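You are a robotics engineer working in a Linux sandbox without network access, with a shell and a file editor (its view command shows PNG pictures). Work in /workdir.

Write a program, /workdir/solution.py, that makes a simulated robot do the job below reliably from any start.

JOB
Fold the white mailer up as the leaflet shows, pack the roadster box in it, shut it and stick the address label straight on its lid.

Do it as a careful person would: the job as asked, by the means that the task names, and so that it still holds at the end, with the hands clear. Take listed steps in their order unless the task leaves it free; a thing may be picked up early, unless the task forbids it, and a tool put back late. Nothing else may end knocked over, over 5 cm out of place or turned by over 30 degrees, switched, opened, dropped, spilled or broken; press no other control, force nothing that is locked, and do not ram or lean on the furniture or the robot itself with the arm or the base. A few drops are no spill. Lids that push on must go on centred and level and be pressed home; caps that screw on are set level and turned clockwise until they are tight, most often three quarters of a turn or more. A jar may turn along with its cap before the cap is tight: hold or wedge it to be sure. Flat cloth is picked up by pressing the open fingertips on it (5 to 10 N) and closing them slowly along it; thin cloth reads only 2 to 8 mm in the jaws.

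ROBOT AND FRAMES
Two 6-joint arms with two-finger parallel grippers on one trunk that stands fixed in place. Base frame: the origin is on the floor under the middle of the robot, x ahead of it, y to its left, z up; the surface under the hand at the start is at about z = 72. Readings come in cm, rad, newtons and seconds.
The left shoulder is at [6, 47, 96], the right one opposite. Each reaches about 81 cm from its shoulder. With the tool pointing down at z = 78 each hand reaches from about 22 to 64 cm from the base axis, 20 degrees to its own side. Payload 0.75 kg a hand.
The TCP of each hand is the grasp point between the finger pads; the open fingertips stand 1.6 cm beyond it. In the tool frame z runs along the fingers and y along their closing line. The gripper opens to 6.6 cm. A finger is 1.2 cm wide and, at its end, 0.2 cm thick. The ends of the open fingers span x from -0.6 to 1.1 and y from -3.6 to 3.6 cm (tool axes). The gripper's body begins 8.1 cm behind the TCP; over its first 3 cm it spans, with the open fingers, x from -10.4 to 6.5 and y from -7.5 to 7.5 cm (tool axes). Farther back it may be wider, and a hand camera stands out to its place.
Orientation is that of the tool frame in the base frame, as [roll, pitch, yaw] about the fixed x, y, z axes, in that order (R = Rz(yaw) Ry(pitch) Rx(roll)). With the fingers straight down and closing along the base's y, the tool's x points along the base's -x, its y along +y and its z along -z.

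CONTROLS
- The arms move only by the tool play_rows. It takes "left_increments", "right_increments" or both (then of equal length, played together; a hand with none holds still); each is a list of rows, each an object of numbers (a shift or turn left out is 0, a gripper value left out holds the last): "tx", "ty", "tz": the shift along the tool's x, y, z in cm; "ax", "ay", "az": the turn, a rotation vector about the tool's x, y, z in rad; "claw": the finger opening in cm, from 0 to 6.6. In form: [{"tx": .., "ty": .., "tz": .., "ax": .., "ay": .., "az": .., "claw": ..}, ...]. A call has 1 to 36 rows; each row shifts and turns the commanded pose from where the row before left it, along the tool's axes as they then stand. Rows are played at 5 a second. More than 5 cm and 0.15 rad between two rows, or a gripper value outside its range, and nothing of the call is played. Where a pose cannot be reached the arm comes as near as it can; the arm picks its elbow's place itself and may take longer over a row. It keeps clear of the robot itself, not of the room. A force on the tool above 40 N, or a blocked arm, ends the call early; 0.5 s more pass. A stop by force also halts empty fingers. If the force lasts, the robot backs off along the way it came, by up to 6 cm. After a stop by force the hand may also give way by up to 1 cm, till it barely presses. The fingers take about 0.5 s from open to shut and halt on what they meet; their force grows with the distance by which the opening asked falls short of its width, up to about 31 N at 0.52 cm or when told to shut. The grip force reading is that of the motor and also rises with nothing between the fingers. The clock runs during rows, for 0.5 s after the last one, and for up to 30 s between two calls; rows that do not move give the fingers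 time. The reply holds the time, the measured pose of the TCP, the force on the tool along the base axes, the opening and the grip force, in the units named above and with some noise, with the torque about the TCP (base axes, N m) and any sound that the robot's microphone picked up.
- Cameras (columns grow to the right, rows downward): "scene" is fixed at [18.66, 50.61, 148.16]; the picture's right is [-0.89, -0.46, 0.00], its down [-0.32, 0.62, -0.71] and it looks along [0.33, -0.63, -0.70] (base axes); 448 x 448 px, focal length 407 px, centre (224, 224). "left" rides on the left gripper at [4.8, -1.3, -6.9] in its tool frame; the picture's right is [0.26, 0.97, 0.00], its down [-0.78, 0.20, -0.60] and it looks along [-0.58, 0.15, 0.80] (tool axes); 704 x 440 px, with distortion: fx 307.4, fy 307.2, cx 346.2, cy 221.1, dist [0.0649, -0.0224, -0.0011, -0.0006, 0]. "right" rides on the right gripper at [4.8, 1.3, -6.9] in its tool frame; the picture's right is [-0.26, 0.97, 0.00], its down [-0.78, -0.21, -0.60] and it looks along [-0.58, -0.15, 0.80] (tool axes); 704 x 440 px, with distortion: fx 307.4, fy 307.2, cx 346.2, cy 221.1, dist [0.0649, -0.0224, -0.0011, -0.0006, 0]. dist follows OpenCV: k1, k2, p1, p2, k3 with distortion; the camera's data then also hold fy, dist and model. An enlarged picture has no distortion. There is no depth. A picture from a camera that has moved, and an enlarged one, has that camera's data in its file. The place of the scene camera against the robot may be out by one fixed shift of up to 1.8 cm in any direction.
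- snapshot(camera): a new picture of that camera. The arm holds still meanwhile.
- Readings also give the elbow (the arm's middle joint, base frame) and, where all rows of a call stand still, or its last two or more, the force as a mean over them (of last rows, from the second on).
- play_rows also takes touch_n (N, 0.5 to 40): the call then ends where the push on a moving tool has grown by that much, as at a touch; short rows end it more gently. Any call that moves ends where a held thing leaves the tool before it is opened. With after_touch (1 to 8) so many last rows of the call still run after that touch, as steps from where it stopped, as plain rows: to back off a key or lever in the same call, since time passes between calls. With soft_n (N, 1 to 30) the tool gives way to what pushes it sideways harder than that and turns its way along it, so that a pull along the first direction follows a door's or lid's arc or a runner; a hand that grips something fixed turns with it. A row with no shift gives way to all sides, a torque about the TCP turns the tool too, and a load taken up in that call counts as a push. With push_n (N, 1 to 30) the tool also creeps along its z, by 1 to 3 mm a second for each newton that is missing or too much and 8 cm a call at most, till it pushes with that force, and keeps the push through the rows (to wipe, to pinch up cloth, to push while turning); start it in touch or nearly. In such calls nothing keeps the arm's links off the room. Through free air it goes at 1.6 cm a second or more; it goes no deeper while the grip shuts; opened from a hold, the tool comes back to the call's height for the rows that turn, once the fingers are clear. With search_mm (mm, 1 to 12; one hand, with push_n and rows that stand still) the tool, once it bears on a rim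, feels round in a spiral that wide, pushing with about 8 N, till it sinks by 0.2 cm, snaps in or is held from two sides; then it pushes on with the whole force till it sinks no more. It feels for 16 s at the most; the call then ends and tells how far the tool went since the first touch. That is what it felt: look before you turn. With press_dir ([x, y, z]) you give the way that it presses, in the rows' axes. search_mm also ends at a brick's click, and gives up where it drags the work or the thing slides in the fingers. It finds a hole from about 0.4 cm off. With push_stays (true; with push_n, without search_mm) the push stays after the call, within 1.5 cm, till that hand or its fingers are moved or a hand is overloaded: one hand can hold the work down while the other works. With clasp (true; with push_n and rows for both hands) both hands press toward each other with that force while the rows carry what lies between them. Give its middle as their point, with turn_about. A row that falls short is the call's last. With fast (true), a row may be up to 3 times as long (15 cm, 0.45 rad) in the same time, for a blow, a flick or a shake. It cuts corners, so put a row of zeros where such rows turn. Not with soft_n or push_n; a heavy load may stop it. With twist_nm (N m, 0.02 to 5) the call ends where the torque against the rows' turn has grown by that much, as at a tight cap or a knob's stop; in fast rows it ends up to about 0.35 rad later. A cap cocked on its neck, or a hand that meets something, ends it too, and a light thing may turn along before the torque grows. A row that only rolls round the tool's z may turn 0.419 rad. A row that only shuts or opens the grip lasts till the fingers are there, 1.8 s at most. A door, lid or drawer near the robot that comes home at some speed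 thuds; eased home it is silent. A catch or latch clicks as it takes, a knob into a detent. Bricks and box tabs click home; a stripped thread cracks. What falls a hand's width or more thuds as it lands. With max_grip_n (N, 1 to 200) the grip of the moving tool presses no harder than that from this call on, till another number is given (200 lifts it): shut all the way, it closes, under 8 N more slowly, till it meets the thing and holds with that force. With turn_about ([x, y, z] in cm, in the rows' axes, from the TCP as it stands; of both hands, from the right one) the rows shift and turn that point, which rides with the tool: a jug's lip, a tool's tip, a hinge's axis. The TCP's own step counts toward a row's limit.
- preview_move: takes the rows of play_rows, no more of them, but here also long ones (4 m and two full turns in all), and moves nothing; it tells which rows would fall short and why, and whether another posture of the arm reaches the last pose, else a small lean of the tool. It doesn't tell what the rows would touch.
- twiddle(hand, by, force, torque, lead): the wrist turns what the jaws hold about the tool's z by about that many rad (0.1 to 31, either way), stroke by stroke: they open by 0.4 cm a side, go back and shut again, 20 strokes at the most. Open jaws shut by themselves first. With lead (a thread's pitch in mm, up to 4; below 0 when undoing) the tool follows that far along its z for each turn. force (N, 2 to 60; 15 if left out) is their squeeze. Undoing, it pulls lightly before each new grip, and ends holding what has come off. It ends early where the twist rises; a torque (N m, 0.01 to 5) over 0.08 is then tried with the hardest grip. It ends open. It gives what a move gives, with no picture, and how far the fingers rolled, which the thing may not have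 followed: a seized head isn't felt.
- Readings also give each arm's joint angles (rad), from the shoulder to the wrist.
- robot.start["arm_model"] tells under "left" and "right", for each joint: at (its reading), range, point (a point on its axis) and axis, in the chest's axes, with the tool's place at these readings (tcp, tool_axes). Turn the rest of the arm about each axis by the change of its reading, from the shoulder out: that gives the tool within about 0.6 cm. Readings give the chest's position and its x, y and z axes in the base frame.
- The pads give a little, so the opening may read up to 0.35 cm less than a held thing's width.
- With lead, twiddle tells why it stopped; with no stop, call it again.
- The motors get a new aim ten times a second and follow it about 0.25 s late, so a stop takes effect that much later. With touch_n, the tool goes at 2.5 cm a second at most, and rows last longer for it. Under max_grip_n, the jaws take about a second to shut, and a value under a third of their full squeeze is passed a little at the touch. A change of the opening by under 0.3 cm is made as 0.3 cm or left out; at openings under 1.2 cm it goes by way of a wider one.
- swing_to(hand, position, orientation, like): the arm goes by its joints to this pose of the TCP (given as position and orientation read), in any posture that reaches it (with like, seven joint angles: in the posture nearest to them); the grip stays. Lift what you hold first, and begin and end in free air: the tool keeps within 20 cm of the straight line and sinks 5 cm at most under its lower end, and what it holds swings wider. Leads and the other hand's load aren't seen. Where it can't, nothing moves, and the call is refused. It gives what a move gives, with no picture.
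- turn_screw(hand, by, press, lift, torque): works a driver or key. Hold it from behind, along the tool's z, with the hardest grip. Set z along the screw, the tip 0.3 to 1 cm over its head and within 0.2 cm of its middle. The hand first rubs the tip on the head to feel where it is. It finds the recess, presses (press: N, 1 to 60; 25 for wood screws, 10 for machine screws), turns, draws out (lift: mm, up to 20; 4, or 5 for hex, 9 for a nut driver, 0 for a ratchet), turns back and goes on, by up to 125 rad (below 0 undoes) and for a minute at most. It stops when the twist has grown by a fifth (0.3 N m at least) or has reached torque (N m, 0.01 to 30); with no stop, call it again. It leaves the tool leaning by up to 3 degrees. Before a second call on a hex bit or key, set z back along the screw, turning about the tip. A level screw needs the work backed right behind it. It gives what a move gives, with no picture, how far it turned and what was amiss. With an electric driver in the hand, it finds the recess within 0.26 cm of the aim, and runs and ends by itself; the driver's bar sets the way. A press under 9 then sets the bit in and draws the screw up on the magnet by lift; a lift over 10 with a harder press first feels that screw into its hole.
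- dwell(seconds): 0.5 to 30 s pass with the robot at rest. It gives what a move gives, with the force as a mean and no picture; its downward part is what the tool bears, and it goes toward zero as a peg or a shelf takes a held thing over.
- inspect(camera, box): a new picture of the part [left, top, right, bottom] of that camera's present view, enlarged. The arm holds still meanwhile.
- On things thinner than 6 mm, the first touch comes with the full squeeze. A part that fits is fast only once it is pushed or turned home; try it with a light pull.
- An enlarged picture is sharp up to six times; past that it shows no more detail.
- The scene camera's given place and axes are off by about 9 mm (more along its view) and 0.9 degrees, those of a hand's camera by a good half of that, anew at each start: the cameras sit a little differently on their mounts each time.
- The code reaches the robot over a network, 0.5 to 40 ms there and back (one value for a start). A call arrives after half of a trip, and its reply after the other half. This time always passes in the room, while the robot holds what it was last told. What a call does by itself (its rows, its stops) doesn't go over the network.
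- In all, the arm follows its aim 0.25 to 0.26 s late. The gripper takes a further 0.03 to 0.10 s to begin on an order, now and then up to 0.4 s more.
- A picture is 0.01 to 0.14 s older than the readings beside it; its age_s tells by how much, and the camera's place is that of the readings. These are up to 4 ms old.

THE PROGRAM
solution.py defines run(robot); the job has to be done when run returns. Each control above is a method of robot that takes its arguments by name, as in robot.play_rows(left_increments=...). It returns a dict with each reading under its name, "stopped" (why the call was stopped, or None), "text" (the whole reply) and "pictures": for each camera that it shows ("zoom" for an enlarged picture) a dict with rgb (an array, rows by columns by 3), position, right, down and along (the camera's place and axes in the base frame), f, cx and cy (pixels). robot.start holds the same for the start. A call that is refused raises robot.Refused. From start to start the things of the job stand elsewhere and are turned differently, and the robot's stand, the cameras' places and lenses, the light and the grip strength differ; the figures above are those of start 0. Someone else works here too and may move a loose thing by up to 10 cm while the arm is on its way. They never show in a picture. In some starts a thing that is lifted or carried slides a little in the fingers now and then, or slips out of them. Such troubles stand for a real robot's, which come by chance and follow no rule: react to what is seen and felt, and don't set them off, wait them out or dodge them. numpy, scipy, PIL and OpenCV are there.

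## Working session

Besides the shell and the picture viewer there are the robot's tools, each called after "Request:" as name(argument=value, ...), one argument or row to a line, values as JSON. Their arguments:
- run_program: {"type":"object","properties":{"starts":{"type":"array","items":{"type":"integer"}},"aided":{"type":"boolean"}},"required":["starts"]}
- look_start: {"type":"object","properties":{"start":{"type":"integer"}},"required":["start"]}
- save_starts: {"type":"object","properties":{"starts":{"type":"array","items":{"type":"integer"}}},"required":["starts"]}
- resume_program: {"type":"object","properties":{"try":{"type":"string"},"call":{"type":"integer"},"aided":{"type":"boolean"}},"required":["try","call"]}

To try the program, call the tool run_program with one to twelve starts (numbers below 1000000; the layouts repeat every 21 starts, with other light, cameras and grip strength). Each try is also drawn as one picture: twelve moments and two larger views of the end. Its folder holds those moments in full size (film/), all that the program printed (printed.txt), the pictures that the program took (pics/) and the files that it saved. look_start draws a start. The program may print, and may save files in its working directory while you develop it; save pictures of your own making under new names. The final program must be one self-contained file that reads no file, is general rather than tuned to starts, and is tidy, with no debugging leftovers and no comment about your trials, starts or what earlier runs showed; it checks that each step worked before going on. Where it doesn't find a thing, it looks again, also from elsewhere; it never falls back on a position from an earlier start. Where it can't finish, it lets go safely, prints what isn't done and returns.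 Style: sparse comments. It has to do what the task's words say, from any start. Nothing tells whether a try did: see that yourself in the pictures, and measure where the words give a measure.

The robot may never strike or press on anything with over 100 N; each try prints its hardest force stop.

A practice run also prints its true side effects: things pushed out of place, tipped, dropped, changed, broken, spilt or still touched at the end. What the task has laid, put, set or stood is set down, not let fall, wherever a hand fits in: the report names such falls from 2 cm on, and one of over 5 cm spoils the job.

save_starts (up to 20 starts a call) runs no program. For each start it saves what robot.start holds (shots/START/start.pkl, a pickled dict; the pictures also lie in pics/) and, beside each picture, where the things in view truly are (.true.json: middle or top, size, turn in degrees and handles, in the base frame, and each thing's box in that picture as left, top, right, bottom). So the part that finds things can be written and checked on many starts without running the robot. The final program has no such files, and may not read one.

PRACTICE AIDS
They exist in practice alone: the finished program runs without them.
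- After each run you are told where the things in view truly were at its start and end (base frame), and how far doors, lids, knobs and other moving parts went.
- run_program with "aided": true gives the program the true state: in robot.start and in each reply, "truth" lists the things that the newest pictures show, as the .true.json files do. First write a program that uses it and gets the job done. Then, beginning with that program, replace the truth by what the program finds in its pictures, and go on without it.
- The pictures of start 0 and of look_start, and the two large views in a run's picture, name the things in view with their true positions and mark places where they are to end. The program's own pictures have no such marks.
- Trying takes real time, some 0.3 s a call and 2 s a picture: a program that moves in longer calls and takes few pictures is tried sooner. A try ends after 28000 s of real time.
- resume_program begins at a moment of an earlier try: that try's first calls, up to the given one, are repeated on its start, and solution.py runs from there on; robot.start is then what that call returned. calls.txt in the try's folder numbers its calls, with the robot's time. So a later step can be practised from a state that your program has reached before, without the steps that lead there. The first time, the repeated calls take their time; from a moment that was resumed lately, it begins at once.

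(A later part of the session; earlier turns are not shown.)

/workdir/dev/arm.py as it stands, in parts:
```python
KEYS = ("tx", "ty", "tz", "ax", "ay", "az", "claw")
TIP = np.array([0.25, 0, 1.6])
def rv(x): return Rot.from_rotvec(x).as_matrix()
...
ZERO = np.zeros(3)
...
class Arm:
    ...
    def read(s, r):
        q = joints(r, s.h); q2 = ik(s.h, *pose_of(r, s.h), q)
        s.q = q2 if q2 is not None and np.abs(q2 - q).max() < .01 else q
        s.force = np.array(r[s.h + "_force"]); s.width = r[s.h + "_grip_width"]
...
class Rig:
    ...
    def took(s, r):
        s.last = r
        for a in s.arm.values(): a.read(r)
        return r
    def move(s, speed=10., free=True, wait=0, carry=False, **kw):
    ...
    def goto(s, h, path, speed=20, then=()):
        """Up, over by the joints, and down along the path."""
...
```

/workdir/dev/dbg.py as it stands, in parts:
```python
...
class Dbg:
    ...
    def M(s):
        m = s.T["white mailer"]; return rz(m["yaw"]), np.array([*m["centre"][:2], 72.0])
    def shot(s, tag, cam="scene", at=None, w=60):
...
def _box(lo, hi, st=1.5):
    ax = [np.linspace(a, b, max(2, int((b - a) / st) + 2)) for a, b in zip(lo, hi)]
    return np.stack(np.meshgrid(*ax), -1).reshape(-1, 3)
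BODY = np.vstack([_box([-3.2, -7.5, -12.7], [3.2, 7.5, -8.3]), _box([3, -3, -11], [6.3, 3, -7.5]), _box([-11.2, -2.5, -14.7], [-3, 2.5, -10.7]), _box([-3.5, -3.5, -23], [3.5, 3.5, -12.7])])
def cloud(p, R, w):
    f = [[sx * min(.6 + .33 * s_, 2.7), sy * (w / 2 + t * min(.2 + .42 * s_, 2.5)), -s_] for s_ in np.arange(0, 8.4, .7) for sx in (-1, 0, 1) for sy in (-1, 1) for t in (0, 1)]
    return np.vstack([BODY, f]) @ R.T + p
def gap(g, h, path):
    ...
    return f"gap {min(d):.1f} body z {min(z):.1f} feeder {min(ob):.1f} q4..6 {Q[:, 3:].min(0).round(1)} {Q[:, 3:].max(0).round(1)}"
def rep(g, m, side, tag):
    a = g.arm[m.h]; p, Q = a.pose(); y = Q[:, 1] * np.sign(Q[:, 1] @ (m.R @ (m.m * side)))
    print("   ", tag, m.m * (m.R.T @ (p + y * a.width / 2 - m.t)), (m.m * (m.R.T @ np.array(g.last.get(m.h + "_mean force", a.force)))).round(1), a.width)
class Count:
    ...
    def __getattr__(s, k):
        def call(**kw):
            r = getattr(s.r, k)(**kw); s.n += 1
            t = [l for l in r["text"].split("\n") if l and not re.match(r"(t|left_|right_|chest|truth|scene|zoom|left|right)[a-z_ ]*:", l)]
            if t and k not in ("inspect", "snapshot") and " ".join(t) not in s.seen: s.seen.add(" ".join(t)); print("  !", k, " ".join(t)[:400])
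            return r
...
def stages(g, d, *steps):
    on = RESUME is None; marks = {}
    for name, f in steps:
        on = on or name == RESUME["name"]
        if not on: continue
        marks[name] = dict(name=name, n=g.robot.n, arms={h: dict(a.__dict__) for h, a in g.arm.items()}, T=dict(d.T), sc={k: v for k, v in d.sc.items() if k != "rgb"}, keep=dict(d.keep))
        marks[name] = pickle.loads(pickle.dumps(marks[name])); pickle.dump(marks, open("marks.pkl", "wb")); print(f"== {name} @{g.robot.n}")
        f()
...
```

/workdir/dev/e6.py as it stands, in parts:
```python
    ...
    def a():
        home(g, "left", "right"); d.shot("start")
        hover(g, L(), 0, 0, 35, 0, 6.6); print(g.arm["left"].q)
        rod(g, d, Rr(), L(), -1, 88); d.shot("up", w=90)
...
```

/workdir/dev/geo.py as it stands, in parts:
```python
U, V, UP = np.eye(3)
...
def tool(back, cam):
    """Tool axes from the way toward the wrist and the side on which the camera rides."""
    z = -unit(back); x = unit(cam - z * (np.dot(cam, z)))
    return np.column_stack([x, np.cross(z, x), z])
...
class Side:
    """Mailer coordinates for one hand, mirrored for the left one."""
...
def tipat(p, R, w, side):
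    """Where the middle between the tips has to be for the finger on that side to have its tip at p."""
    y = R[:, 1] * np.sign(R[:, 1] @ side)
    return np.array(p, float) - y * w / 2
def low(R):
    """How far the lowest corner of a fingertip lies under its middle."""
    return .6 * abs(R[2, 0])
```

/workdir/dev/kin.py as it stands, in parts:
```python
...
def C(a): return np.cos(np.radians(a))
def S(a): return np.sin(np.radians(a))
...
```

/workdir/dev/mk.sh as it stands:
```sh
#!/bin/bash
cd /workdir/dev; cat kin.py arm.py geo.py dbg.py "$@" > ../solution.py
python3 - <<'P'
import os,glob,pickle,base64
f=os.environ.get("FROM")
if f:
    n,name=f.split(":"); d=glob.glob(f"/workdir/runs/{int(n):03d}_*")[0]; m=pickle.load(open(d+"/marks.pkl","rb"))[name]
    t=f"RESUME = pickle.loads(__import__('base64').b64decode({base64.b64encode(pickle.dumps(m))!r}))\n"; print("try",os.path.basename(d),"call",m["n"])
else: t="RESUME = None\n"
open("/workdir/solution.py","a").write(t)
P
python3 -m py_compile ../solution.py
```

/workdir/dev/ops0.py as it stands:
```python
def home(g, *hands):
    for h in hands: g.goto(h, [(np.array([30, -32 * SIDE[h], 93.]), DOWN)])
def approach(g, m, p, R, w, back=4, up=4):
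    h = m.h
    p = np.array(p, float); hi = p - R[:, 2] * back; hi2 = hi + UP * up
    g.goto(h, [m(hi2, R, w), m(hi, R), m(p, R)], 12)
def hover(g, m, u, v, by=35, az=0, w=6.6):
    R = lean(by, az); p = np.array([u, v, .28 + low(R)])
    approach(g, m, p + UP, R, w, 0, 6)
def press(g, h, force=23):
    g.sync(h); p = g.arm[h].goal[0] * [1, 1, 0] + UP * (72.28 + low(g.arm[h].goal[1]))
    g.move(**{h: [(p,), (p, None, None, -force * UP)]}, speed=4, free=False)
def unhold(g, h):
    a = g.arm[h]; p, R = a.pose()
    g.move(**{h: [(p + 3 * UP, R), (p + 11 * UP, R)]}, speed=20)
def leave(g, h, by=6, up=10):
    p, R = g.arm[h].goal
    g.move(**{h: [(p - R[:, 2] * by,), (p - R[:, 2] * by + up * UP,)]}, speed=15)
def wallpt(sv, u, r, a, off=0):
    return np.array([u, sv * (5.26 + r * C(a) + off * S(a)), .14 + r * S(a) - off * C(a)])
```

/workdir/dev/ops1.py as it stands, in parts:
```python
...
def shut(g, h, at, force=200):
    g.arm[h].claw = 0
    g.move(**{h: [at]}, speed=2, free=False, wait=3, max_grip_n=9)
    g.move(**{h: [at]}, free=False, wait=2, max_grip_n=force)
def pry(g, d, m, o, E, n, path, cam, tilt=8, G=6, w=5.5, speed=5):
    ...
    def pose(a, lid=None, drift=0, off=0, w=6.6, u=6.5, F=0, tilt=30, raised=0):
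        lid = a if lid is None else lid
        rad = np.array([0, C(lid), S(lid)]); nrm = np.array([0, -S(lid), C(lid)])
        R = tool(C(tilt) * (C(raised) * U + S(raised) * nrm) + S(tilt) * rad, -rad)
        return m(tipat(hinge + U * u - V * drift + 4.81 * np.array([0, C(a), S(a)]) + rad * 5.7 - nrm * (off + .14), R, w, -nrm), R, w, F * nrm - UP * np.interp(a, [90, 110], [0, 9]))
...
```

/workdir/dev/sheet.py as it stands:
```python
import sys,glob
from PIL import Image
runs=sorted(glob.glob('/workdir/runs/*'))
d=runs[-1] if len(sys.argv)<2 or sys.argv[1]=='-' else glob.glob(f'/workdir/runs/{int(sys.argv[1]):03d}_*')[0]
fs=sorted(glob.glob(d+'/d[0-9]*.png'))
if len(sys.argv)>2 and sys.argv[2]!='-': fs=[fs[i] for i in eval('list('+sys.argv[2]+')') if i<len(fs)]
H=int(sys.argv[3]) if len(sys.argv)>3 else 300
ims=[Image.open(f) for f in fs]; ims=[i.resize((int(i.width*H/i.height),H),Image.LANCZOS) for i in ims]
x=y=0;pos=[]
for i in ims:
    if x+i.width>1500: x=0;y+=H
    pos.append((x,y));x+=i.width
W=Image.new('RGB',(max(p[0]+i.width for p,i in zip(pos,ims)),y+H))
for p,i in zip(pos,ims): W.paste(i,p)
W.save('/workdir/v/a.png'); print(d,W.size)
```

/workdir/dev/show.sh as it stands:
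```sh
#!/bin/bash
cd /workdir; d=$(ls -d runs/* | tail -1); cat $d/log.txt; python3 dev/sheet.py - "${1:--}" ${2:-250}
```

Request:
resume_program(
  try="051_start8",
  call=68,
  aided=true,
)

```text
start 8: the program ran to its end; ended at 201 s after 54 calls; force stops 0; side effects: none; picture: runs/058_start8/film.png
truly, at the start (base frame, cm): white mailer middle [37.9, -1.5, 72.1], turned -85.0 degrees; roadster box middle [53.6, 31.9, 73.7], turned 41.0 degrees; white mailer inside top [38.3, -1.5, 72.3], turned -85.0 degrees; address label middle [52.9, -34.6, 79.5], turned -79.0 degrees; white mailer left outer wall middle [36.9, 9.7, 72.1], turned to -0.0 degrees (shut 90.0, open 0.0); white mailer left wall top middle [36.6, 12.4, 72.1], turned to 0.0 degrees (shut 90.0, open 0.0); white mailer left front ear middle [29.4, 8.5, 72.1], turned to -0.0 degrees (shut 90.0, open 0.0); white mailer left inner wall middle [36.4, 15.1, 72.1], turned to 0.0 degrees (shut 90.0, open 0.0); white mailer left back ear middle [44.4, 9.9, 72.1], turned to 0.0 degrees (shut 90.0, open 0.0); white mailer right front ear middle [31.3, -12.9, 72.1], turned to -0.0 degrees (shut 90.0, open 0.0); white mailer front wall middle [30.3, -2.2, 72.1], turned to 0.0 degrees (shut 90.0, open 0.0); white mailer right outer wall middle [38.9, -12.7, 72.1], turned to -0.0 degrees (shut 90.0, open 0.0); white mailer right wall top middle [39.1, -15.4, 72.1], turned to 0.0 degrees (shut 90.0, open 0.0); white mailer right inner wall middle [39.4, -18.1, 72.1], turned to 0.0 degrees (shut 90.0, open 0.0); white mailer back wall middle [45.5, -0.8, 72.1], turned to -0.0 degrees (shut 90.0, open 0.0); white mailer left lid wing middle [52.2, 9.2, 72.1], turned to 0.0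 degrees (shut 90.0, open 0.0)
truly, at the end (base frame, cm): white mailer middle [33.7, 1.5, 72.1], turned -93.0 degrees; roadster box middle [53.6, 31.9, 73.7], turned 41.0 degrees; address label middle [52.9, -34.6, 79.5], turned -79.0 degrees; white mailer left inner wall middle [34.5, 18.1, 72.2], turned to -0.0 degrees (shut 90.0, open 0.0); white mailer left front ear middle [28.5, 12.5, 74.4], turned to -1.1 degrees (shut 90.0, open 0.0); white mailer left wall top middle [34.4, 15.5, 72.2], turned to 0.0 degrees (shut 90.0, open 0.0); white mailer right inner wall middle [32.9, -15.2, 72.2], turned to -0.0 degrees (shut 90.0, open 0.0); white mailer right lid wing middle [42.1, -8.3, 81.4], turned to -0.5 degrees (shut 90.0, open 0.0); white mailer left outer wall middle [34.2, 12.7, 72.2], turned to 0.0 degrees (shut 90.0, open 0.0); white mailer right wall top middle [33.0, -12.5, 72.2], turned to 1.2 degrees (shut 90.0, open 0.0); white mailer left back ear middle [40.0, 11.9, 74.3], turned to -1.4 degrees (shut 90.0, open 0.0); white mailer right front ear middle [27.7, -9.0, 74.4], turned to 5.2 degrees (shut 90.0, open 0.0); white mailer right back ear middle [38.7, -9.5, 74.4], turned to 6.8 degrees (shut 90.0, open 0.0); white mailer right outer wall middle [33.1, -9.7, 72.2], turned to 0.2 degrees (shut 90.0, open 0.0); label feeder middle [57.1, -33.7, 75.7], turned -79.0 degrees; white mailer tuck flap middle [45.9, 0.9, 87.5], turned to -0.0 degrees (shut 90.0, open 0.0)
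truly, parts that move: white mailer left outer wall turns from 90 (shut) to 0 (open) degrees: -0 at the start, -0 to 0.6 on the way, 0 at the end; white mailer left wall top turns from 90 (shut) to 0 (open) degrees: 0 at the start, 0 to 0 on the way, 0 at the end; white mailer left front ear turns from 90 (shut) to 0 (open) degrees: -0 at the start, -1.2 to -0 on the way, -1.1 at the end; white mailer left inner wall turns from 90 (shut) to 0 (open) degrees: 0 at the start, 0 to 0 on the way, -0 at the end; white mailer left back ear turns from 90 (shut) to 0 (open) degrees: 0 at the start, -2.3 to 0.5 on the way, -1.4 at the end; white mailer right front ear turns from 90 (shut) to 0 (open) degrees: -0 at the start, -0 to 5.2 on the way, 5.2 at the end; white mailer front wall turns from 90 (shut) to 0 (open) degrees: 0 at the start, 0 to 80.7 on the way, 80.4 at the end; white mailer right outer wall turns from 90 (shut) to 0 (open) degrees: -0 at the start, -1.4 to 0.8 on the way, 0.2 at the end
```

```bash
cd /workdir; dev/show.sh "[6,8,10,11,12,13,14,15]" 280
```

```text
== lid2 @68
  ! play_rows left joints allow a turn about the tool's z of: [1.571, -4.363]
     l tip [-5.52  3.13  0.56] err [-0.02 -0.66 -0.02] F [7.9 2.8 8. ] w 6.61
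[0] slid: BW=22 FW=81 LID=-1 RBE=21 RFE=5 RLW=1 RWT=1 M=[35.4, 0.7, 72.1] -93.0 t0
== lid3 @70
  ! play_rows right joints allow a turn about the tool's z of: [0.698, -5.411]
gap 6.9 body z 5.4 feeder 9.7 q4..6 [0.2 0.2 2.2] [0.2 0.2 2.2]
  ! play_rows right joints allow a turn about the tool's z of: [0.873, -5.236]
     r tip [12.11  6.41  0.74] err [-0.19  0.11  0.19] F [ 5.6 -7.2  9.9] w 0.0
[1] press: BW=14 FW=81 LID=-1 RBE=-1 RFE=5 RLW=1 RWT=1 M=[35.4, 0.9, 72.1] -92.0 t0
[2] flat: BW=17 FW=81 LID=-1 RBE=8 RFE=5 RLW=1 RWT=1 M=[35.5, 0.9, 72.1] -92.0 t0
  ! play_rows right joints allow a turn about the tool's z of: [0.0, -5.934]
gap 4.6 body z 2.5 feeder 2.4 q4..6 [-2.1 -1.3  1.5] [-1.8 -1.1  2.8]
  ! play_rows right joints allow a turn about the tool's z of: [0.175, -5.76]
     r tip [ 8.62 14.9   3.84] err [-0.05 -0.01 -0.01] F [ 4.4 -7.5  3. ] w 6.54
  ! play_rows right joints allow a turn about the tool's z of: [0.349, -5.585]
     r tip [ 6.54 14.17  5.7 ] err [ 0.14  0.01 -0.17] F [-4.6  8.7 -4.2] w 6.54
  ! play_rows right joints allow a turn about the tool's z of: [0.873, -5.061]
     r tip [ 6.23 11.94  8.58] err [ 0.11  0.02 -0.1 ] F [-2.4  8.  -4.5] w 6.58
  ! play_rows right joints allow a turn about the tool's z of: [1.222, -4.712]
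     r tip [ 6.92  9.24 10.18] err [ 0.05 -0.15 -0.04] F [-4.   7.3 -4.3] w 6.58
  ! play_rows right joints allow a turn about the tool's z of: [1.396, -4.538]
     r tip [6.95 9.33 9.84] err [ 0.08 -0.02  0.04] F [-2.5  7.6 -3.3] w 2.52
[3] out: BW=57 FW=81 LFE=-1 LID=6 RBE=8 RLW=1 M=[35.5, 1.0, 72.1] -92.0 t0
  ! play_rows right joints allow a turn about the tool's z of: [1.571, -4.538]
     r tip [ 7.06 10.44  9.45] err [0.08 0.45 0.03] F [ 2.  -4.3  2.5] w 0.24
[4] pinched: BW=56 FW=81 LFE=-1 LID=7 RBE=8 RLW=1 M=[35.5, 1.0, 72.1] -92.0 t0
  ! play_rows left joints allow a turn about the tool's z of: [1.745, -4.189]
[5] free: BW=52 FW=81 LID=8 RBE=8 RFE=5 RLW=1 RWT=1 M=[35.2, 1.1, 72.2] -92.0 t1
gap 34.0 body z 7.9 feeder 10.1 q4..6 [-1.7 -0.9  0.2] [-0.9 -0.7  1.2]
  ! play_rows right joints allow a turn about the tool's z of: [2.793, -3.142]
     r tip [ 7.    0.73 10.57] err [0.1  0.09 0.28] F [-1.8  3.7  3.1] w 0.24
[6] (105, 105, 2): BW=96 FW=80 LID=11 RBE=8 RFE=5 RWT=1 M=[32.9, 1.3, 72.1] -92.0 t0
gap 34.0 body z 6.9 feeder 18.7 q4..6 [-0.6 -0.8 -0.2] [-0.6 -0.8 -0.2]
  ! play_rows right joints allow a turn about the tool's z of: [3.316, -2.793]
     r tip [7.11 0.57 9.87] err [0.13 0.14 0.21] F [-3.7  2.7  5.6] w 0.24
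[7] (115, 115, 2.8): BW=112 FW=80 LID=6 RBE=8 RFE=5 ROW=-1 RWT=1 M=[32.8, 1.3, 72.2] -92.0 t0
gap 34.1 body z 5.8 feeder 20.7 q4..6 [-0.4 -0.9 -0.5] [-0.4 -0.9 -0.5]
  ! play_rows right joints allow a turn about the tool's z of: [3.491, -0.698]
     r tip [ 7.07 -1.66  8.43] err [ 0.14 -0.27 -0.43] F [-3.6  2.4  6.1] w 0.35
[8] (125, 123, 3.3): BW=129 FW=80 LID=1 RBE=1 RFE=5 RWT=1 M=[32.7, 1.3, 72.1] -93.0 t0
gap 34.5 body z 4.5 feeder 21.7 q4..6 [-0.3 -1.  -0.7] [-0.3 -1.  -0.7]
  ! play_rows right joints allow a turn about the tool's z of: [0.0, -0.524]
     r tip [ 7.16 -2.1   7.8 ] err [ 0.2   0.22 -0.23] F [-3.3  3.1  6.9] w 0.24
[9] (135, 128, 3.4): BW=135 FW=80 LBE=-1 LID=-3 RBE=-1 RFE=5 RWT=1 M=[32.7, 1.3, 72.1] -92.0 t0
gap 34.4 body z 4.7 feeder 21.6 q4..6 [-0.3 -0.9 -0.6] [-0.3 -0.9 -0.6]
     r tip [ 7.13 -2.17  7.89] err [0.21 0.37 0.06] F [ 4.4 -1.8  6. ] w 0.28
[10] (141, 125, 3.4): BW=136 FW=80 LBE=-2 LID=-6 RBE=-2 RFE=5 RWT=1 M=[32.7, 1.3, 72.1] -93.0 t0
     r tip [7.01 0.66 9.64] err [0.06 0.64 0.66] F [0.4 0.2 5.2] w 0.24
[11] back: BW=125 FW=80 LBE=-1 LID=-19 RBE=1 RFE=5 RWT=1 M=[32.6, 1.4, 72.2] -92.0 t0
  ! play_rows right joints allow a turn about the tool's z of: [2.269, -3.665]
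     r tip [7.12 1.85 9.42] err [0.04 0.19 0.2 ] F [ 4.1 -3.7 12.5] w 0.21
[12] back: BW=134 FW=80 LBE=-1 LID=-46 RFE=5 RWT=1 M=[32.5, 1.4, 72.1] -92.0 t0
  ! play_rows right joints allow a turn about the tool's z of: [1.745, -4.189]
     r tip [ 7.01  6.43 10.34] err [-0.15  0.16  0.2 ] F [ 0.4 -2.1  9.3] w 0.21
[13] back: BW=97 FW=80 LBE=-1 LID=-27 RBE=7 RFE=5 RLW=-1 RWT=1 M=[32.6, 1.7, 72.2] -93.0 t0
  ! play_rows right joints allow a turn about the tool's z of: [1.745, -4.363]
     r tip [ 7.3   9.14 10.3 ] err [-0.05  0.22  0.11] F [ 2.7 -5.6  2.4] w 0.21
[14] back: BW=80 FW=80 LBE=-1 LID=-12 RBE=7 RFE=5 RWT=1 M=[33.7, 1.5, 72.2] -93.0 t0
  ! play_rows right joints allow a turn about the tool's z of: [1.571, -4.363]
[15] done: BW=77 FW=80 LID=-16 RBE=7 RFE=5 RWT=1 M=[33.7, 1.5, 72.1] -93.0 t0
[16] done: LBE=-1 LFE=-1 RBE=7 RFE=5 RWT=1 M=[33.7, 1.5, 72.1] -93.0 t0
== ears @122
/workdir/runs/058_start8 (1400, 560)
```

```bash
cd /workdir/dev; cat > card.py <<'P'

T = .28
def both(half): return half + [(-u, v) for u, v in half[::-1]]
PANELS = {"base": (None, None, None, both([(8.83, -5.26), (8.83, 5.26)])),
          "FW": ("base", -5.26, -U, both([(0, -8.92), (.54, -9.06), (.93, -9.46), (1.08, -10), (8.5, -10), (8.5, -5.26)])[:-1]),
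          "BW": ("base", 5.26, U, both([(8.5, 5.26), (8.5, 10.07)])),
          "LID": ("BW", 10.07, U, both([(7.71, 10.07), (7.71, 20.22)])),
          "TF": ("LID", 20.22, U, both([(7.18, 20.22), (7.18, 22.3), (6.9, 23.32), (6.1, 24.05), (5.1, 24.3)]))}
for sign, side in ((1, "R"), (-1, "L")):
    for name, parent, at, outline in (
            ("FE", "FW", 8.5, [(8.5, -9.8), (10.8, -9.62), (13.17, -8.17), (13.17, -5.87), (12.75, -5.5), (8.5, -5.5)]),
            ("BE", "BW", 8.5, [(8.5, 5.5), (12.75, 5.5), (13.17, 5.87), (13.17, 8.17), (10.8, 9.6), (8.5, 9.78)]),
            ("LW", "LID", 7.71, [(7.71, 10.26), (8.55, 10.48), (9.28, 11.02), (9.93, 11.82), (11.48, 14.6), (11.48, 18.13), (7.71, 19.47)]),
            ("OW", "base", 8.83, [(8.83, -5.3), (13.63, -5.3), (13.63, 5.3), (8.83, 5.3)]),
            ("WT", side + "OW", 13.63, [(13.63, -4.9), (14.31, -4.9), (14.31, 4.9), (13.63, 4.9)]),
            ("IW", side + "WT", 14.31, [(14.31, -4.9), (18.68, -4.6), (18.68, 4.6), (14.31, 4.9)])):
        PANELS[side + name] = (parent, sign * at, -sign * V, [(sign * u, v) for u, v in outline[::sign]])
def placed(folds):
    """Each panel's turn and shift from the flat blank, for the given fold angles."""
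    out = {"base": (np.eye(3), ZERO)}
    for name, (parent, at, axis, _) in list(PANELS.items())[1:]:
        R, t = out[parent]; c = np.abs(np.cross(UP, axis)) * at + UP * T / 2; Q = rv(axis * np.radians(folds.get(name, 0)))
        out[name] = R @ Q, R @ (c - Q @ c) + t
    return out
def spot(folds, name, u, v, z=0):
    R, t = placed(folds)[name]
    return R @ [u, v, z] + t
def _fill(outline, step=.5):
    P = np.array(outline, np.float32); G = np.stack(np.meshgrid(*[np.arange(a, b, step) for a, b in zip(P.min(0), P.max(0))]), -1).reshape(-1, 2)
    G = [p for p in G if cv2.pointPolygonTest(P, tuple(map(float, p)), False) > 0] + [a + (b - a) * k for a, b in zip(P, np.roll(P, 1, 0)) for k in np.arange(0, 1, step / np.linalg.norm(b - a))]
    return np.c_[G, np.full(len(G), T / 2)]
FILL = {n: _fill(p[3]) for n, p in PANELS.items()}
P
python3 - <<'P'
s=open('/workdir/dev/mk.sh').read().replace("geo.py dbg.py","geo.py card.py dbg.py"); open('/workdir/dev/mk.sh','w').write(s)
s=open('/workdir/dev/dbg.py').read()
s=s.replace('''t = [l for l in r["text"].split("\\n") if l and not''','''t = [l for l in r["text"].split("\\n") if l and "joints allow" not in l and not''')
s=s.replace("BODY = np.vstack([_box([-3.2, -7.5, -12.7], [3.2, 7.5, -8.3]),","BODY = np.vstack([_box([-2.3, -7.5, -10.5], [2.3, 7.5, -8.3]), _box([-3.2, -4, -12.7], [3.2, 4, -8.3]),")
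s=s.replace("def rep(","""def clear(p, R, w, folds, other=None, skip=()):
    from scipy.spatial import cKDTree
    P = cloud(np.array(p, float), R, w); B, F = P[:len(BODY)], P[len(BODY):]; out = []
    for X, tag, lim in ((B, "body", 2), (F, "fing", .7)):
        T_ = cKDTree(X); D = {n: T_.query(FILL[n] @ Q.T + t)[0].min() for n, (Q, t) in placed(folds).items() if n not in skip}
        out.append(tag + " " + " ".join(f"{n}={x:.1f}" for n, x in D.items() if x < lim))
    return f"z {B[:, 2].min():.1f} " + " | ".join(out) + (f" | other {cKDTree(cloud(*other)).query(P)[0].min():.1f}" if other else "")
def rep(""",1)
open('/workdir/dev/dbg.py','w').write(s)
P
cat > off.py <<'P'
import os,builtins
os.chdir('/tmp')
for f in "kin arm geo card dbg ops0 ops1".split(): exec(open(f'/workdir/dev/{f}.py').read())
print=builtins.print
P
cat > /tmp/a.py <<'P'
exec(open('/workdir/dev/off.py').read())
F=dict(FW=80,BW=77,LID=-16)
for by,az,u,v,w in ((30,180,-3,-1,4.5),(30,180,-3,-1.5,4),(25,180,-3.5,-1,4.5),(35,180,-2,-1,4.5),(30,200,-3,-1,4.5),(30,215,-3,-.5,5)):
    d=np.array([C(az),S(az),0]); R=tool(S(by)*d+C(by)*UP,-d)
    print(by,az,u,v,w,clear([u,v,.58],R,w,F,skip=['base']),'||',clear([u,v,.58],R,w,dict(FW=90,BW=90,LID=-16,LOW=90,LWT=90,LIW=90),skip=['base']))
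R=tool([-S(30),0,C(30)],U); H=(np.array([-3,-1,.58]),R,4.5)
for sv,backs in ((1,[(.5,-.1,.87),(.5,-.3,.87),(.4,-.4,.85)]),(-1,[(.35,0,.9),(.35,0,.9),(.35,0,.9)])):
  for e in (-15,0,45,90,115,140):
    b=[np.interp(e,[0,60,120],x) for x in np.array(backs).T]; R=tool(b,V); n='RBE' if sv>0 else 'RFE'
    G=dict(F,**{n:e}); G['BW' if sv>0 else 'FW']=85
    p=spot(G,n,8.5+3,sv*7.5,-.7)
    print(sv,e,p,clear(p,R,0,G,H))
P
python3 /tmp/a.py
```

```text
30 180 -3 -1 4.5 z 4.2 body FW=1.9 BW=1.9 LID=1.1 LFE=2.0 LLW=0.7 | fing FW=0.3 LFE=0.3 || z 4.2 body FW=1.9 BW=1.8 LID=0.0 LFE=1.6 LLW=0.2 LOW=1.6 LWT=1.6 LIW=1.9 | fing FW=0.2 LFE=0.5 LOW=0.4 LWT=0.3 LIW=0.3
30 180 -3 -1.5 4 z 4.2 body FW=1.9 BW=1.9 LID=1.5 LFE=1.8 LLW=1.2 | fing FW=0.1 LFE=0.1 || z 4.2 body FW=1.9 BW=1.9 LID=0.1 LFE=1.6 LLW=0.2 LOW=1.6 LWT=1.6 LIW=1.9 | fing FW=0.3 LOW=0.4 LWT=0.3 LIW=0.3
25 180 -3.5 -1 4.5 z 5.5 body LID=1.3 LLW=1.0 | fing FW=0.4 LFE=0.5 || z 5.5 body LID=0.3 LLW=0.2 | fing FW=0.2 LFE=0.6 LOW=0.3 LWT=0.3 LIW=0.2
35 180 -2 -1 4.5 z 2.9 body FW=1.3 BW=1.3 LID=0.8 LFE=1.5 LBE=1.5 LLW=0.5 | fing FW=0.3 LFE=0.4 || z 2.9 body FW=1.1 BW=1.1 LID=0.2 LFE=1.0 LBE=1.4 LLW=0.2 LOW=0.8 LWT=0.8 LIW=1.2 | fing FW=0.1 LFE=0.6 LOW=0.4 LWT=0.2 LIW=0.2
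30 200 -3 -1 4.5 z 4.2 body FW=1.4 LFE=1.6 | fing FW=0.2 || z 4.2 body FW=1.4 LID=1.1 LFE=1.6 LLW=1.1 LOW=1.3 LWT=1.2 LIW=1.5 | fing FW=0.2 LOW=0.3 LWT=0.3 LIW=0.2
30 215 -3 -0.5 5 z 4.2 body FW=1.5 LFE=1.7 | fing FW=0.2 || z 4.2 body FW=1.3 LFE=1.6 LLW=1.9 LOW=1.3 LWT=1.2 LIW=1.3 | fing FW=0.1 LOW=0.3 LWT=0.3 LIW=0.2
1 -15 [11.18  7.04  2.23] z 5.5 body LID=1.3 RLW=0.2 | fing RBE=0.2 | other 10.5
1 0 [11.5   6.29  2.3 ] z 5.5 body LID=1.9 RLW=0.6 | fing RBE=0.2 | other 10.7
1 45 [11.22  3.93  2.5 ] z 5.3 body RLW=1.5 | fing RBE=0.1 | other 10.1
1 90 [9.34 2.47 2.63] z 5.4 body  | fing RBE=0.6 | other 7.6
1 115 [7.99 2.39 2.64] z 5.5 body  | fing RBE=0.6 | other 5.7
1 140 [6.74 2.89 2.6 ] z 5.5 body  | fing RBE=0.5 | other 4.5
-1 -15 [11.18 -7.04  2.23] z 7.3 body  | fing RFE=0.1 | other 8.9
-1 0 [11.5  -6.29  2.3 ] z 7.3 body  | fing RFE=0.2 | other 9.2
-1 45 [11.22 -3.93  2.5 ] z 7.5 body  | fing RFE=0.1 | other 9.0
-1 90 [ 9.34 -2.47  2.63] z 7.7 body  | fing RFE=0.6 | other 7.2
-1 115 [ 7.99 -2.39  2.64] z 7.7 body  | fing RFE=0.4 | other 6.0
-1 140 [ 6.74 -2.89  2.6 ] z 7.6 body  | fing RFE=0.1 | other 4.9
```

```bash
cd /workdir/dev; cat > ops2.py <<'P'
def finger(R, w, side, depth=8):
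    """Points along the edges of one finger (or both, for side None), from the middle between the tips."""
    ks = (-1, 1) if side is None else (np.sign(R[:, 1] @ side),)
    return np.array([[x * min(.6 + .33 * s, 2.7), k * (w / 2 + (min(.2 + .42 * s, 2.5) if t else .085 * s)), -s] for k in ks for s in np.arange(0, depth, .15) for x in (-1, 0, 1) for t in (0, 1)]) @ R.T
def against(folds, name, u, v, R, w=0, side=None, depth=4):
    """Where the tool has to be for a finger to bear on a panel's outer face with its tip over (u, v)."""
    Q, t = placed(folds)[name]; tip = ZERO if side is None else -tipat(ZERO, R, w, side)
    P = (finger(R, w, side, depth) - tip) @ Q + [u, v, 0]; outline = np.array(PANELS[name][3], np.float32)
    on = [p[2] for p in P if cv2.pointPolygonTest(outline, (float(p[0]), float(p[1])), False) >= 0]
    return Q @ [u, v, -max(on, default=0)] + t - tip
def hold(g, m, u=3, v=-.3):
    d = np.array([C(25), -S(25), 0]); R = tool(S(30) * d + C(30) * UP, -d)
    approach(g, m, [u, v, 1.28 + low(R)], R, 4.5, 3, 6)
def ear(g, d, m, sv):
    h = m.h; name = "RBE" if sv > 0 else "RFE"; wall = "BW" if sv > 0 else "FW"
    backs = np.array([(.55, -.1, .85), (.5, -.3, .87), (.4, -.4, .85)] if sv > 0 else [(.35, 0, .9)] * 3)
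    def at(e, a, rho=3, up=0):
        R = tool([np.interp(e, [0, 60, 120], x) for x in backs.T], V)
        return m(against({wall: a, name: e}, name, 8.5 + rho, sv * 7.5, R) - R[:, 2] * up, R, 0)
    path = [at(-15, 76, 3.3), at(10, 82), at(35, 86), at(60, 88), at(80, 88), at(100, 88), at(120, 88), at(132, 88), at(142, 88)]
    g.goto(h, [at(-15, 76, 3.8, 6)], then=path); print(gap(g, h, path))
    g.move(**{h: path[:1]}, speed=10); g.move(**{h: path[1:]}, speed=6, free=False); d.at(h); d.shot("ear", w=70)
    g.took(g.robot.dwell(seconds=12))
    g.move(**{h: [at(125, 88, 3.3), at(100, 86, 3.7), at(65, 82, 4), at(62, 82, 4, 6)]}, speed=8, free=False); d.shot("rest", w=70)
def flap(a, top): return dict(ROW=a, RWT=top / 2, RIW=top / 2)
def pryflap(g, d, m, o):
    h = m.h; E = np.array([18.68, 0, 0])
    pry(g, d, m, o, E[:2], U, [spot(flap(*x), "RIW", *E) - E for x in ((0, 13), (0, 26), (3, 40), (10, 52), (20, 60))], V)
    d.shot('pried', at=m([12, 0, 0])[0], w=50)
    p = g.arm[h].goal[0]; out = m(U)[0] - m(ZERO)[0]
    g.move(**{h: [(p + 2 * out + UP,), (p + 5 * out + 2 * UP,)]}, max_grip_n=200, free=False); d.shot("rest", at=m([12, 0, 0])[0], w=50)
def roll(g, d, m):
    h = m.h; arm = g.arm[h]
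    def at(a, top, by, w=0, rho=3.3):
        R = tool([S(by), -.12, C(by)], V)
        return m(against(flap(a, top), "RIW", 14.31 + rho, 0, R, w, -U if w else None, .4), R, w)
    R = tool([S(38), -.12, C(38)], V)
    up = [at(8, 25, 38), at(20, 38, 38), at(40, 48, 36), at(62, 54, 30)]
    over = [[at(80, 58, 22, 2), at(90, 66, 14, 4)], [at(92, 80, 6, 4.6), at(92, 95, 3, 4.6)], [at(92, 115, 2, 4.3), at(92, 135, 2, 3.5)], [at(91, 150, 2, 2.8), at(90, 165, 1, 1.9)]]
    g.goto(h, [m([21, 0, 3], R, 0)], then=up + sum(over, [])); print(gap(g, h, up + sum(over, [])))
    g.move(**{h: [m([20, 0, .45]), m([18.3, 0, .45])]}, speed=4, free=False); d.at(h); d.shot("under", at=m([12, 0, 0])[0], w=50)
    for x in [up[:2], up[2:]] + over: g.move(**{h: x}, speed=5, free=False); d.at(h); d.shot("roll", at=m([8, 0, 3])[0], w=50)
    d.shot("roll", cam=h)
    shut(g, h, m([8.49, 0, 1.7], tool([0, -.12, 1], V), 0), 20); d.at(h); print(g.last["text"][:0]); d.shot("shut", at=m([8, 0, 3])[0], w=50)
    arm.claw = 3; g.move(**{h: [arm.goal[:1]]}, free=False, wait=2, max_grip_n=200); leave(g, h, 6, 3); d.shot("done", cam=h); d.shot("done", w=70)
P
cat > e9.py <<'P'
def go(g, d):
    L = lambda: Side(d.M(), -1); Rr = lambda: Side(d.M(), 1)
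    def ears(m, o):
        hold(g, o); press(g, o.h, 20); d.at(o.h); d.shot("hold")
        ear(g, d, m, -1); ear(g, d, m, 1)
    stages(g, d, ("ears", lambda: ears(Rr(), L())), ("pry", lambda: pryflap(g, d, Rr(), L())), ("roll", lambda: roll(g, d, Rr())), ("left", lambda: 0))
P
sed -i 's/ops0 ops1"/ops0 ops1 ops2"/' off.py; FROM=58:ears ./mk.sh ops0.py ops1.py ops2.py e9.py
```

```text
try 058_start8 call 122
```

Request:
resume_program(
  try="058_start8",
  call=122,
  aided=true,
)

```text
start 8: the program ran to its end; ended at 297 s after 57 calls; force stops 0; side effects: parcel is still touched; parcel right inner is still touched; parcel front is still touched; picture: runs/059_start8/film.png
truly, at the start (base frame, cm): white mailer middle [37.9, -1.5, 72.1], turned -85.0 degrees; roadster box middle [53.6, 31.9, 73.7], turned 41.0 degrees; white mailer inside top [38.3, -1.5, 72.3], turned -85.0 degrees; address label middle [52.9, -34.6, 79.5], turned -79.0 degrees; white mailer left outer wall middle [36.9, 9.7, 72.1], turned to -0.0 degrees (shut 90.0, open 0.0); white mailer left wall top middle [36.6, 12.4, 72.1], turned to 0.0 degrees (shut 90.0, open 0.0); white mailer left front ear middle [29.4, 8.5, 72.1], turned to -0.0 degrees (shut 90.0, open 0.0); white mailer left inner wall middle [36.4, 15.1, 72.1], turned to 0.0 degrees (shut 90.0, open 0.0); white mailer left back ear middle [44.4, 9.9, 72.1], turned to 0.0 degrees (shut 90.0, open 0.0); white mailer right front ear middle [31.3, -12.9, 72.1], turned to -0.0 degrees (shut 90.0, open 0.0); white mailer front wall middle [30.3, -2.2, 72.1], turned to 0.0 degrees (shut 90.0, open 0.0); white mailer right outer wall middle [38.9, -12.7, 72.1], turned to -0.0 degrees (shut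 90.0, open 0.0); white mailer right wall top middle [39.1, -15.4, 72.1], turned to 0.0 degrees (shut 90.0, open 0.0); white mailer right inner wall middle [39.4, -18.1, 72.1], turned to 0.0 degrees (shut 90.0, open 0.0); white mailer back wall middle [45.5, -0.8, 72.1], turned to -0.0 degrees (shut 90.0, open 0.0); white mailer left lid wing middle [52.2, 9.2, 72.1], turned to 0.0 degrees (shut 90.0, open 0.0)
truly, at the end (base frame, cm): white mailer middle [33.9, 2.5, 72.1], turned -91.0 degrees; roadster box middle [53.6, 31.9, 73.7], turned 41.0 degrees; white mailer inside top [34.3, 2.5, 72.3], turned -91.0 degrees; address label middle [52.9, -34.6, 79.5], turned -79.0 degrees; white mailer right inner wall middle [33.8, -6.2, 77.9], turned to 71.3 degrees (shut 90.0, open 0.0); white mailer right wall top middle [33.8, -8.5, 76.8], turned to 27.1 degrees (shut 90.0, open 0.0); white mailer front wall middle [27.7, 2.6, 74.3], turned to 66.6 degrees (shut 90.0, open 0.0); white mailer right outer wall middle [33.8, -7.4, 74.3], turned to 63.3 degrees (shut 90.0, open 0.0); white mailer right front ear middle [29.7, -6.5, 75.1], turned to 76.4 degrees (shut 90.0, open 0.0); white mailer left outer wall middle [34.0, 13.7, 72.2], turned to 0.1 degrees (shut 90.0, open 0.0); white mailer right back ear middle [38.7, -6.6, 75.3], turned to 76.7 degrees (shut 90.0, open 0.0); white mailer back wall middle [40.6, 2.4, 74.1], turned to 52.1 degrees (shut 90.0, open 0.0); white mailer left front ear middle [27.8, 13.3, 74.2], turned to -1.0 degrees (shut 90.0, open 0.0); white mailer left back ear middle [40.7, 13.2, 73.9], turned to -1.3 degrees (shut 90.0, open 0.0); white mailer left wall top middle [34.0, 16.5, 72.2], turned to 0.0 degrees (shut 90.0, open 0.0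); white mailer left inner wall middle [34.0, 19.2, 72.2], turned to -0.0 degrees (shut 90.0, open 0.0)
truly, parts that move: white mailer left outer wall turns from 90 (shut) to 0 (open) degrees: -0 at the start, -0 to 0.6 on the way, 0.1 at the end; white mailer left wall top turns from 90 (shut) to 0 (open) degrees: 0 at the start, 0 to 0 on the way, 0 at the end; white mailer left front ear turns from 90 (shut) to 0 (open) degrees: -0 at the start, -1.1 to -0 on the way, -1 at the end; white mailer left inner wall turns from 90 (shut) to 0 (open) degrees: 0 at the start, 0 to 0 on the way, -0 at the end; white mailer left back ear turns from 90 (shut) to 0 (open) degrees: 0 at the start, -2.3 to 0.5 on the way, -1.3 at the end; white mailer right front ear turns from 90 (shut) to 0 (open) degrees: -0 at the start, -0 to 121.9 on the way, 76.4 at the end; white mailer front wall turns from 90 (shut) to 0 (open) degrees: 0 at the start, 0 to 80.7 on the way, 66.6 at the end; white mailer right outer wall turns from 90 (shut) to 0 (open) degrees: -0 at the start, -1.4 to 63.3 on the way, 63.3 at the end
```

```bash
cd /workdir; dev/show.sh - 250
```

```text
== ears @122
     l tip [-3.23 -0.31  0.45] err [-0.1   0.07 -0.12] F [-4.  -1.  18.2] w 4.51
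[0] hold: BW=74 FW=67 LBE=-1 LID=-16 RBE=7 RFE=5 RWT=1 M=[33.7, 1.5, 72.1] -93.0 t0
gap 4.0 body z 6.7 feeder 19.9 q4..6 [ 0.5  0.2 -2.7] [ 0.7  0.4 -2.5]
  ! play_rows right hand out of reach, approached as far as the arm can: row 4 (row 4: the arm would meet the robot's body; short by 0.6 cm and 0.0 rad)
     r tip [ 7.16 -2.57  2.82] err [0.33 0.03 0.34] F [ 5.4 -2.   1.5] w 0.0
[1] ear: BW=74 FW=67 LBE=-1 LID=-16 RBE=7 RFE=119 RWT=1 M=[33.7, 1.5, 72.1] -93.0 t0
[2] rest: BW=74 FW=67 LBE=-1 RBE=7 RFE=72 RWT=1 M=[33.7, 1.5, 72.1] -93.0 t0
gap 3.2 body z 4.3 feeder 10.6 q4..6 [-2.  -0.4 -3.8] [ 1.8 -0.1 -0.3]
  ! play_rows right hand out of reach, approached as far as the arm can: row 8 (row 8: the arm can't take that pose from this posture; short by 0.5 cm and 0.017 rad)
     r tip [9.87 2.96 2.74] err [ 3.35 -0.05  0.28] F [ 4.1 -1.3  2.7] w 0.0
[3] ear: BW=88 FW=67 LBE=-1 LID=-16 RBE=72 RFE=72 RWT=1 M=[33.7, 1.5, 72.1] -93.0 t0
[4] rest: BW=77 FW=67 LBE=-1 LID=-17 RBE=43 RFE=72 RWT=1 M=[33.7, 1.5, 72.1] -93.0 t0
== pry @147
gap 10.4 body z 8.3 feeder 15.2 q4..6 [ 0.2  0.5 -2.4] [ 0.2  0.5 -2.4]
  ! play_rows stopped in row 4 (right hand): the force on the tool changed by as much as was asked; the commanded pose now lies on the row's line, as far along as the tool got
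    land [19.21 -0.23  0.17] [ 0.1 -0.5 -0.4] 5.53
    holder l tip [-3.56 -0.49  0.48] err [-0.31 -0.21 -0.1 ] F [5.4 4.  3.3] w 4.51
    push [18.68 -0.12  0.28] [ 2.7 -1.3  0.6] 4.34
    load [18.64 -0.18  0.28] [ 8.1 -2.6  0.9] 4.41
    lift [13.29  0.1   8.33] [ 1.4 -0.1 -2.5] 4.34
[5] pried: BW=75 FW=67 LBE=-1 LID=-17 RBE=43 RFE=72 RIW=-2 RWT=5 M=[33.8, 2.1, 72.1] -91.0 t0
[6] rest: BW=75 FW=67 LBE=-1 LID=-17 RBE=43 RFE=72 RIW=-2 RWT=5 M=[33.8, 2.1, 72.1] -91.0 t0
== roll @161
gap 0.6 body z 4.0 feeder 13.0 q4..6 [-3.3 -0.9 -1.2] [-1.2 -0.3  1.2]
     r tip [18.91  0.08  0.26] err [ 0.61  0.08 -0.19] F [ 21.5 -11.6  23.4] w 0.0
[7] under: BW=75 FW=67 LBE=-1 LID=-17 RBE=43 RFE=72 RIW=-2 RWT=4 M=[33.7, 2.2, 72.1] -91.0 t0
     r tip [16.17  0.47  5.01] err [0.07 0.37 0.24] F [ 3.1  0.2 -2.4] w 0.0
[8] roll: BW=75 FW=67 LBE=-1 LID=-17 RBE=43 RFE=72 RIW=14 ROW=9 RWT=36 M=[33.9, 2.5, 72.1] -91.0 t0
     r tip [10.36  0.09  8.13] err [ 0.03  0.18 -0.03] F [ 4.8 -2.7  1.2] w 0.0
[9] roll: BW=58 FW=67 LBE=-1 LID=-17 RBE=58 RFE=72 RIW=14 ROW=44 RWT=60 M=[33.9, 2.5, 72.1] -91.0 t0
     r tip [7.59 0.05 7.37] err [-0.3   0.14  0.78] F [ 7.2 -5.3  9.6] w 4.03
[10] roll: BW=55 FW=67 LBE=-1 LID=-17 RBE=62 RFE=72 RIW=26 ROW=47 RWT=64 M=[33.9, 2.5, 72.1] -91.0 t0
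  ! play_rows right hand out of reach, approached as far as the arm can: row 1 (row 1: joint 4 at its end (1 is at the shoulder); short by 0.4 cm and 0.087 rad)
     r tip [7.5  0.06 7.37] err [-0.04  0.15  2.31] F [ 7.  -3.6  9.4] w 4.34
[11] roll: BW=55 FW=67 LBE=-1 LID=-17 RBE=62 RFE=72 RIW=26 ROW=46 RWT=64 M=[33.9, 2.5, 72.1] -91.0 t0
STOPPED the right hand did not get there 
     l tip [-3.02 -0.51  0.51] err [-0.75 -0.16 -0.07] F [0.6 1.9 3.6] w 4.51
     r tip [6.28 0.05 6.93] err [-1.51  0.15  4.1 ] F [ 3.7 -6.7 26.3] w 3.36
[12] stop: BW=52 FW=67 LBE=-1 LID=-17 RBE=76 RFE=76 RIW=71 ROW=63 RWT=27 M=[33.9, 2.5, 72.1] -91.0 t0
[13] stop: BW=52 FW=67 LBE=-1 LFE=-1 RBE=77 RFE=76 RIW=71 ROW=63 RWT=27 M=[33.9, 2.5, 72.1] -91.0 t0
[14] stop: BW=52 FW=67 LBE=-1 LFE=-1 RBE=77 RFE=76 RIW=71 ROW=63 RWT=27 M=[33.9, 2.5, 72.1] -91.0 t0
/workdir/runs/059_start8 (1500, 750)
```

```bash
cd /workdir/dev; cat > e10.py <<'P'
def go(g, d):
    home(g, "left"); h = "right"; a = g.arm[h]; a.cal[:] = 0; a.goal = a.pose(); out = []
    Rs = [tool(UP, U), tool(UP, -U), tool(UP, V), tool([0, -.5, .87], U), tool([0, -.5, .87], -U), tool([0, -.85, .5], -U), tool([0, -.85, .5], -UP), tool([-.5, 0, .87], V), tool([-.5, 0, .87], U), tool([-.7, -.3, .6], -UP), tool([.4, -.3, .87], -U)]
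    for k, R in enumerate(Rs):
        p0 = np.array([42, -15, 92.])
        try: g.goto(h, [(p0, R)])
        except Exception as e: print(k, "goto", e); continue
        for y, z in ((0, 73), (-15, 73), (-30, 73), (-15, 79), (-15, 86), (-45, 73)):
            p, Q = a.cmd; s = np.array([42, y, z]) - R @ TIP
            rows = [dict(zip(KEYS, map(float, Q.T @ (s - p))))] + [dict(zip(KEYS, map(float, Q.T @ [-1., 0, 0])))] * 35
            t = g.robot.r.preview_move(right_increments=rows)["text"]
            out.append((k, Q, s, t)); print(k, y, z, t[:230].replace("\n", " "))
    pickle.dump(out, open("prev.pkl", "wb"))
P
./mk.sh ops0.py e10.py
```

```text
(no output)
```

Request:
run_program(
  starts=[8],
)

```text
start 8: the program ran to its end; ended at 50 s after 92 calls; force stops 0; side effects: none; picture: runs/060_start8/film.png
truly, at the start (base frame, cm): white mailer middle [37.9, -1.5, 72.1], turned -85.0 degrees; roadster box middle [53.6, 31.9, 73.7], turned 41.0 degrees; white mailer inside top [38.3, -1.5, 72.3], turned -85.0 degrees; address label middle [52.9, -34.6, 79.5], turned -79.0 degrees; white mailer left outer wall middle [36.9, 9.7, 72.1], turned to -0.0 degrees (shut 90.0, open 0.0); white mailer left wall top middle [36.6, 12.4, 72.1], turned to 0.0 degrees (shut 90.0, open 0.0); white mailer left front ear middle [29.4, 8.5, 72.1], turned to -0.0 degrees (shut 90.0, open 0.0); white mailer left inner wall middle [36.4, 15.1, 72.1], turned to 0.0 degrees (shut 90.0, open 0.0); white mailer left back ear middle [44.4, 9.9, 72.1], turned to 0.0 degrees (shut 90.0, open 0.0); white mailer right front ear middle [31.3, -12.9, 72.1], turned to -0.0 degrees (shut 90.0, open 0.0); white mailer front wall middle [30.3, -2.2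, 72.1], turned to 0.0 degrees (shut 90.0, open 0.0); white mailer right outer wall middle [38.9, -12.7, 72.1], turned to -0.0 degrees (shut 90.0, open 0.0); white mailer right wall top middle [39.1, -15.4, 72.1], turned to 0.0 degrees (shut 90.0, open 0.0); white mailer right inner wall middle [39.4, -18.1, 72.1], turned to 0.0 degrees (shut 90.0, open 0.0); white mailer back wall middle [45.5, -0.8, 72.1], turned to -0.0 degrees (shut 90.0, open 0.0); white mailer left lid wing middle [52.2, 9.2, 72.1], turned to 0.0 degrees (shut 90.0, open 0.0)
truly, at the end (base frame, cm): white mailer middle [37.9, -1.5, 72.1], turned -85.0 degrees; roadster box middle [53.6, 31.9, 73.7], turned 41.0 degrees; white mailer inside top [38.3, -1.5, 72.3], turned -85.0 degrees; address label middle [52.9, -34.6, 79.5], turned -79.0 degrees; white mailer right wall top middle [39.1, -15.4, 72.1], turned to 0.0 degrees (shut 90.0, open 0.0); white mailer right inner wall middle [39.4, -18.1, 72.1], turned to 0.0 degrees (shut 90.0, open 0.0); white mailer right back ear middle [46.3, -11.5, 72.1], turned to 0.0 degrees (shut 90.0, open 0.0); white mailer right outer wall middle [38.9, -12.7, 72.1], turned to -0.0 degrees (shut 90.0, open 0.0); white mailer right front ear middle [31.3, -12.9, 72.1], turned to -0.0 degrees (shut 90.0, open 0.0); white mailer right lid wing middle [53.9, -9.5, 72.1], turned to 0.0 degrees (shut 90.0, open 0.0); white mailer back wall middle [45.5, -0.8, 72.1], turned to -0.0 degrees (shut 90.0, open 0.0); white mailer lid middle [53.0, -0.2, 72.1], turned to -0.0 degrees (shut 90.0, open 0.0); white mailer front wall middle [30.3, -2.2, 72.1], turned to 0.0 degrees (shut 90.0, open 0.0); white mailer left inner wall middle [36.4, 15.1, 72.1], turned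 to 0.0 degrees (shut 90.0, open 0.0); label feeder middle [57.1, -33.7, 75.7], turned -79.0 degrees; white mailer left wall top middle [36.6, 12.4, 72.1], turned to 0.0 degrees (shut 90.0, open 0.0)
truly, parts that move: white mailer left outer wall turns from 90 (shut) to 0 (open) degrees: -0 at the start, -0 to -0 on the way, -0 at the end; white mailer left wall top turns from 90 (shut) to 0 (open) degrees: 0 at the start, 0 to 0 on the way, 0 at the end; white mailer left front ear turns from 90 (shut) to 0 (open) degrees: -0 at the start, -0 to -0 on the way, -0 at the end; white mailer left inner wall turns from 90 (shut) to 0 (open) degrees: 0 at the start, 0 to 0 on the way, 0 at the end; white mailer left back ear turns from 90 (shut) to 0 (open) degrees: 0 at the start, 0 to 0 on the way, 0 at the end; white mailer right front ear turns from 90 (shut) to 0 (open) degrees: -0 at the start, -0 to -0 on the way, -0 at the end; white mailer front wall turns from 90 (shut) to 0 (open) degrees: 0 at the start, 0 to 0 on the way, 0 at the end; white mailer right outer wall turns from 90 (shut) to 0 (open) degrees: -0 at the start, -0 to -0 on the way, -0 at the end
```

```bash
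cd /workdir; d=$(ls -d runs/* | tail -1); head -8 $d/log.txt; wc -l $d/log.txt
```

```text
0 0 73 right hand would fall short: row 22, 23, 24, 25, 26, 27, 28, 29, 30, 31, 32, 33, 34, 35, 36 (row 22: the arm would meet the robot's body; short by 1.2 cm and 0.0 rad; no clear posture reaches the last pose from here)
0 -15 73 right hand would fall short: row 22, 23, 24, 25, 26, 27, 28, 29, 30, 31, 32, 33, 34, 35, 36 (row 22: the arm would meet the robot's body; short by 1.2 cm and 0.0 rad; no clear posture reaches the last pose from here)
0 -30 73 right hand would fall short: row 22, 23, 24, 25, 26, 27, 28, 29, 30, 31, 32, 33, 34, 35, 36 (row 22: the arm would meet the robot's body; short by 1.2 cm and 0.0 rad; no clear posture reaches the last pose from here)
0 -15 79 right hand would fall short: row 24, 25, 26, 27, 28, 29, 30, 31, 32, 33, 34, 35, 36 (row 24: the arm would meet the robot's body; short by 1.0 cm and 0.0 rad; no clear posture reaches the last pose from here)
0 -15 86 every row is in reach
0 -45 73 right hand would fall short: row 1, 2, 3, 4, 5, 6, 7, 15, 16, 17, 18, 19, 20, 21, 22, 23, 24, 25, 26, 27, 28, 29, 30, 31, 32, 33, 34, 35, 36 (row 1: joint 6 at its end (1 is at the shoulder); short by 1.3 cm and 0.017 rad; no clea
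1 0 73 right hand would fall short: row 20, 21, 22, 23, 24, 25, 26, 27, 28, 29, 30, 31, 32, 33, 34, 35, 36 (row 20: the arm would meet the robot's body; short by 1.1 cm and 0.0 rad; no clear posture reaches the last pose from here)
1 -15 73 right hand would fall short: row 20, 21, 22, 23, 24, 25, 26, 27, 28, 29, 30, 31, 32, 33, 34, 35, 36 (row 20: the arm would meet the robot's body; short by 1.2 cm and 0.0 rad; no clear posture reaches the last pose from here)
66 runs/060_start8/log.txt
```

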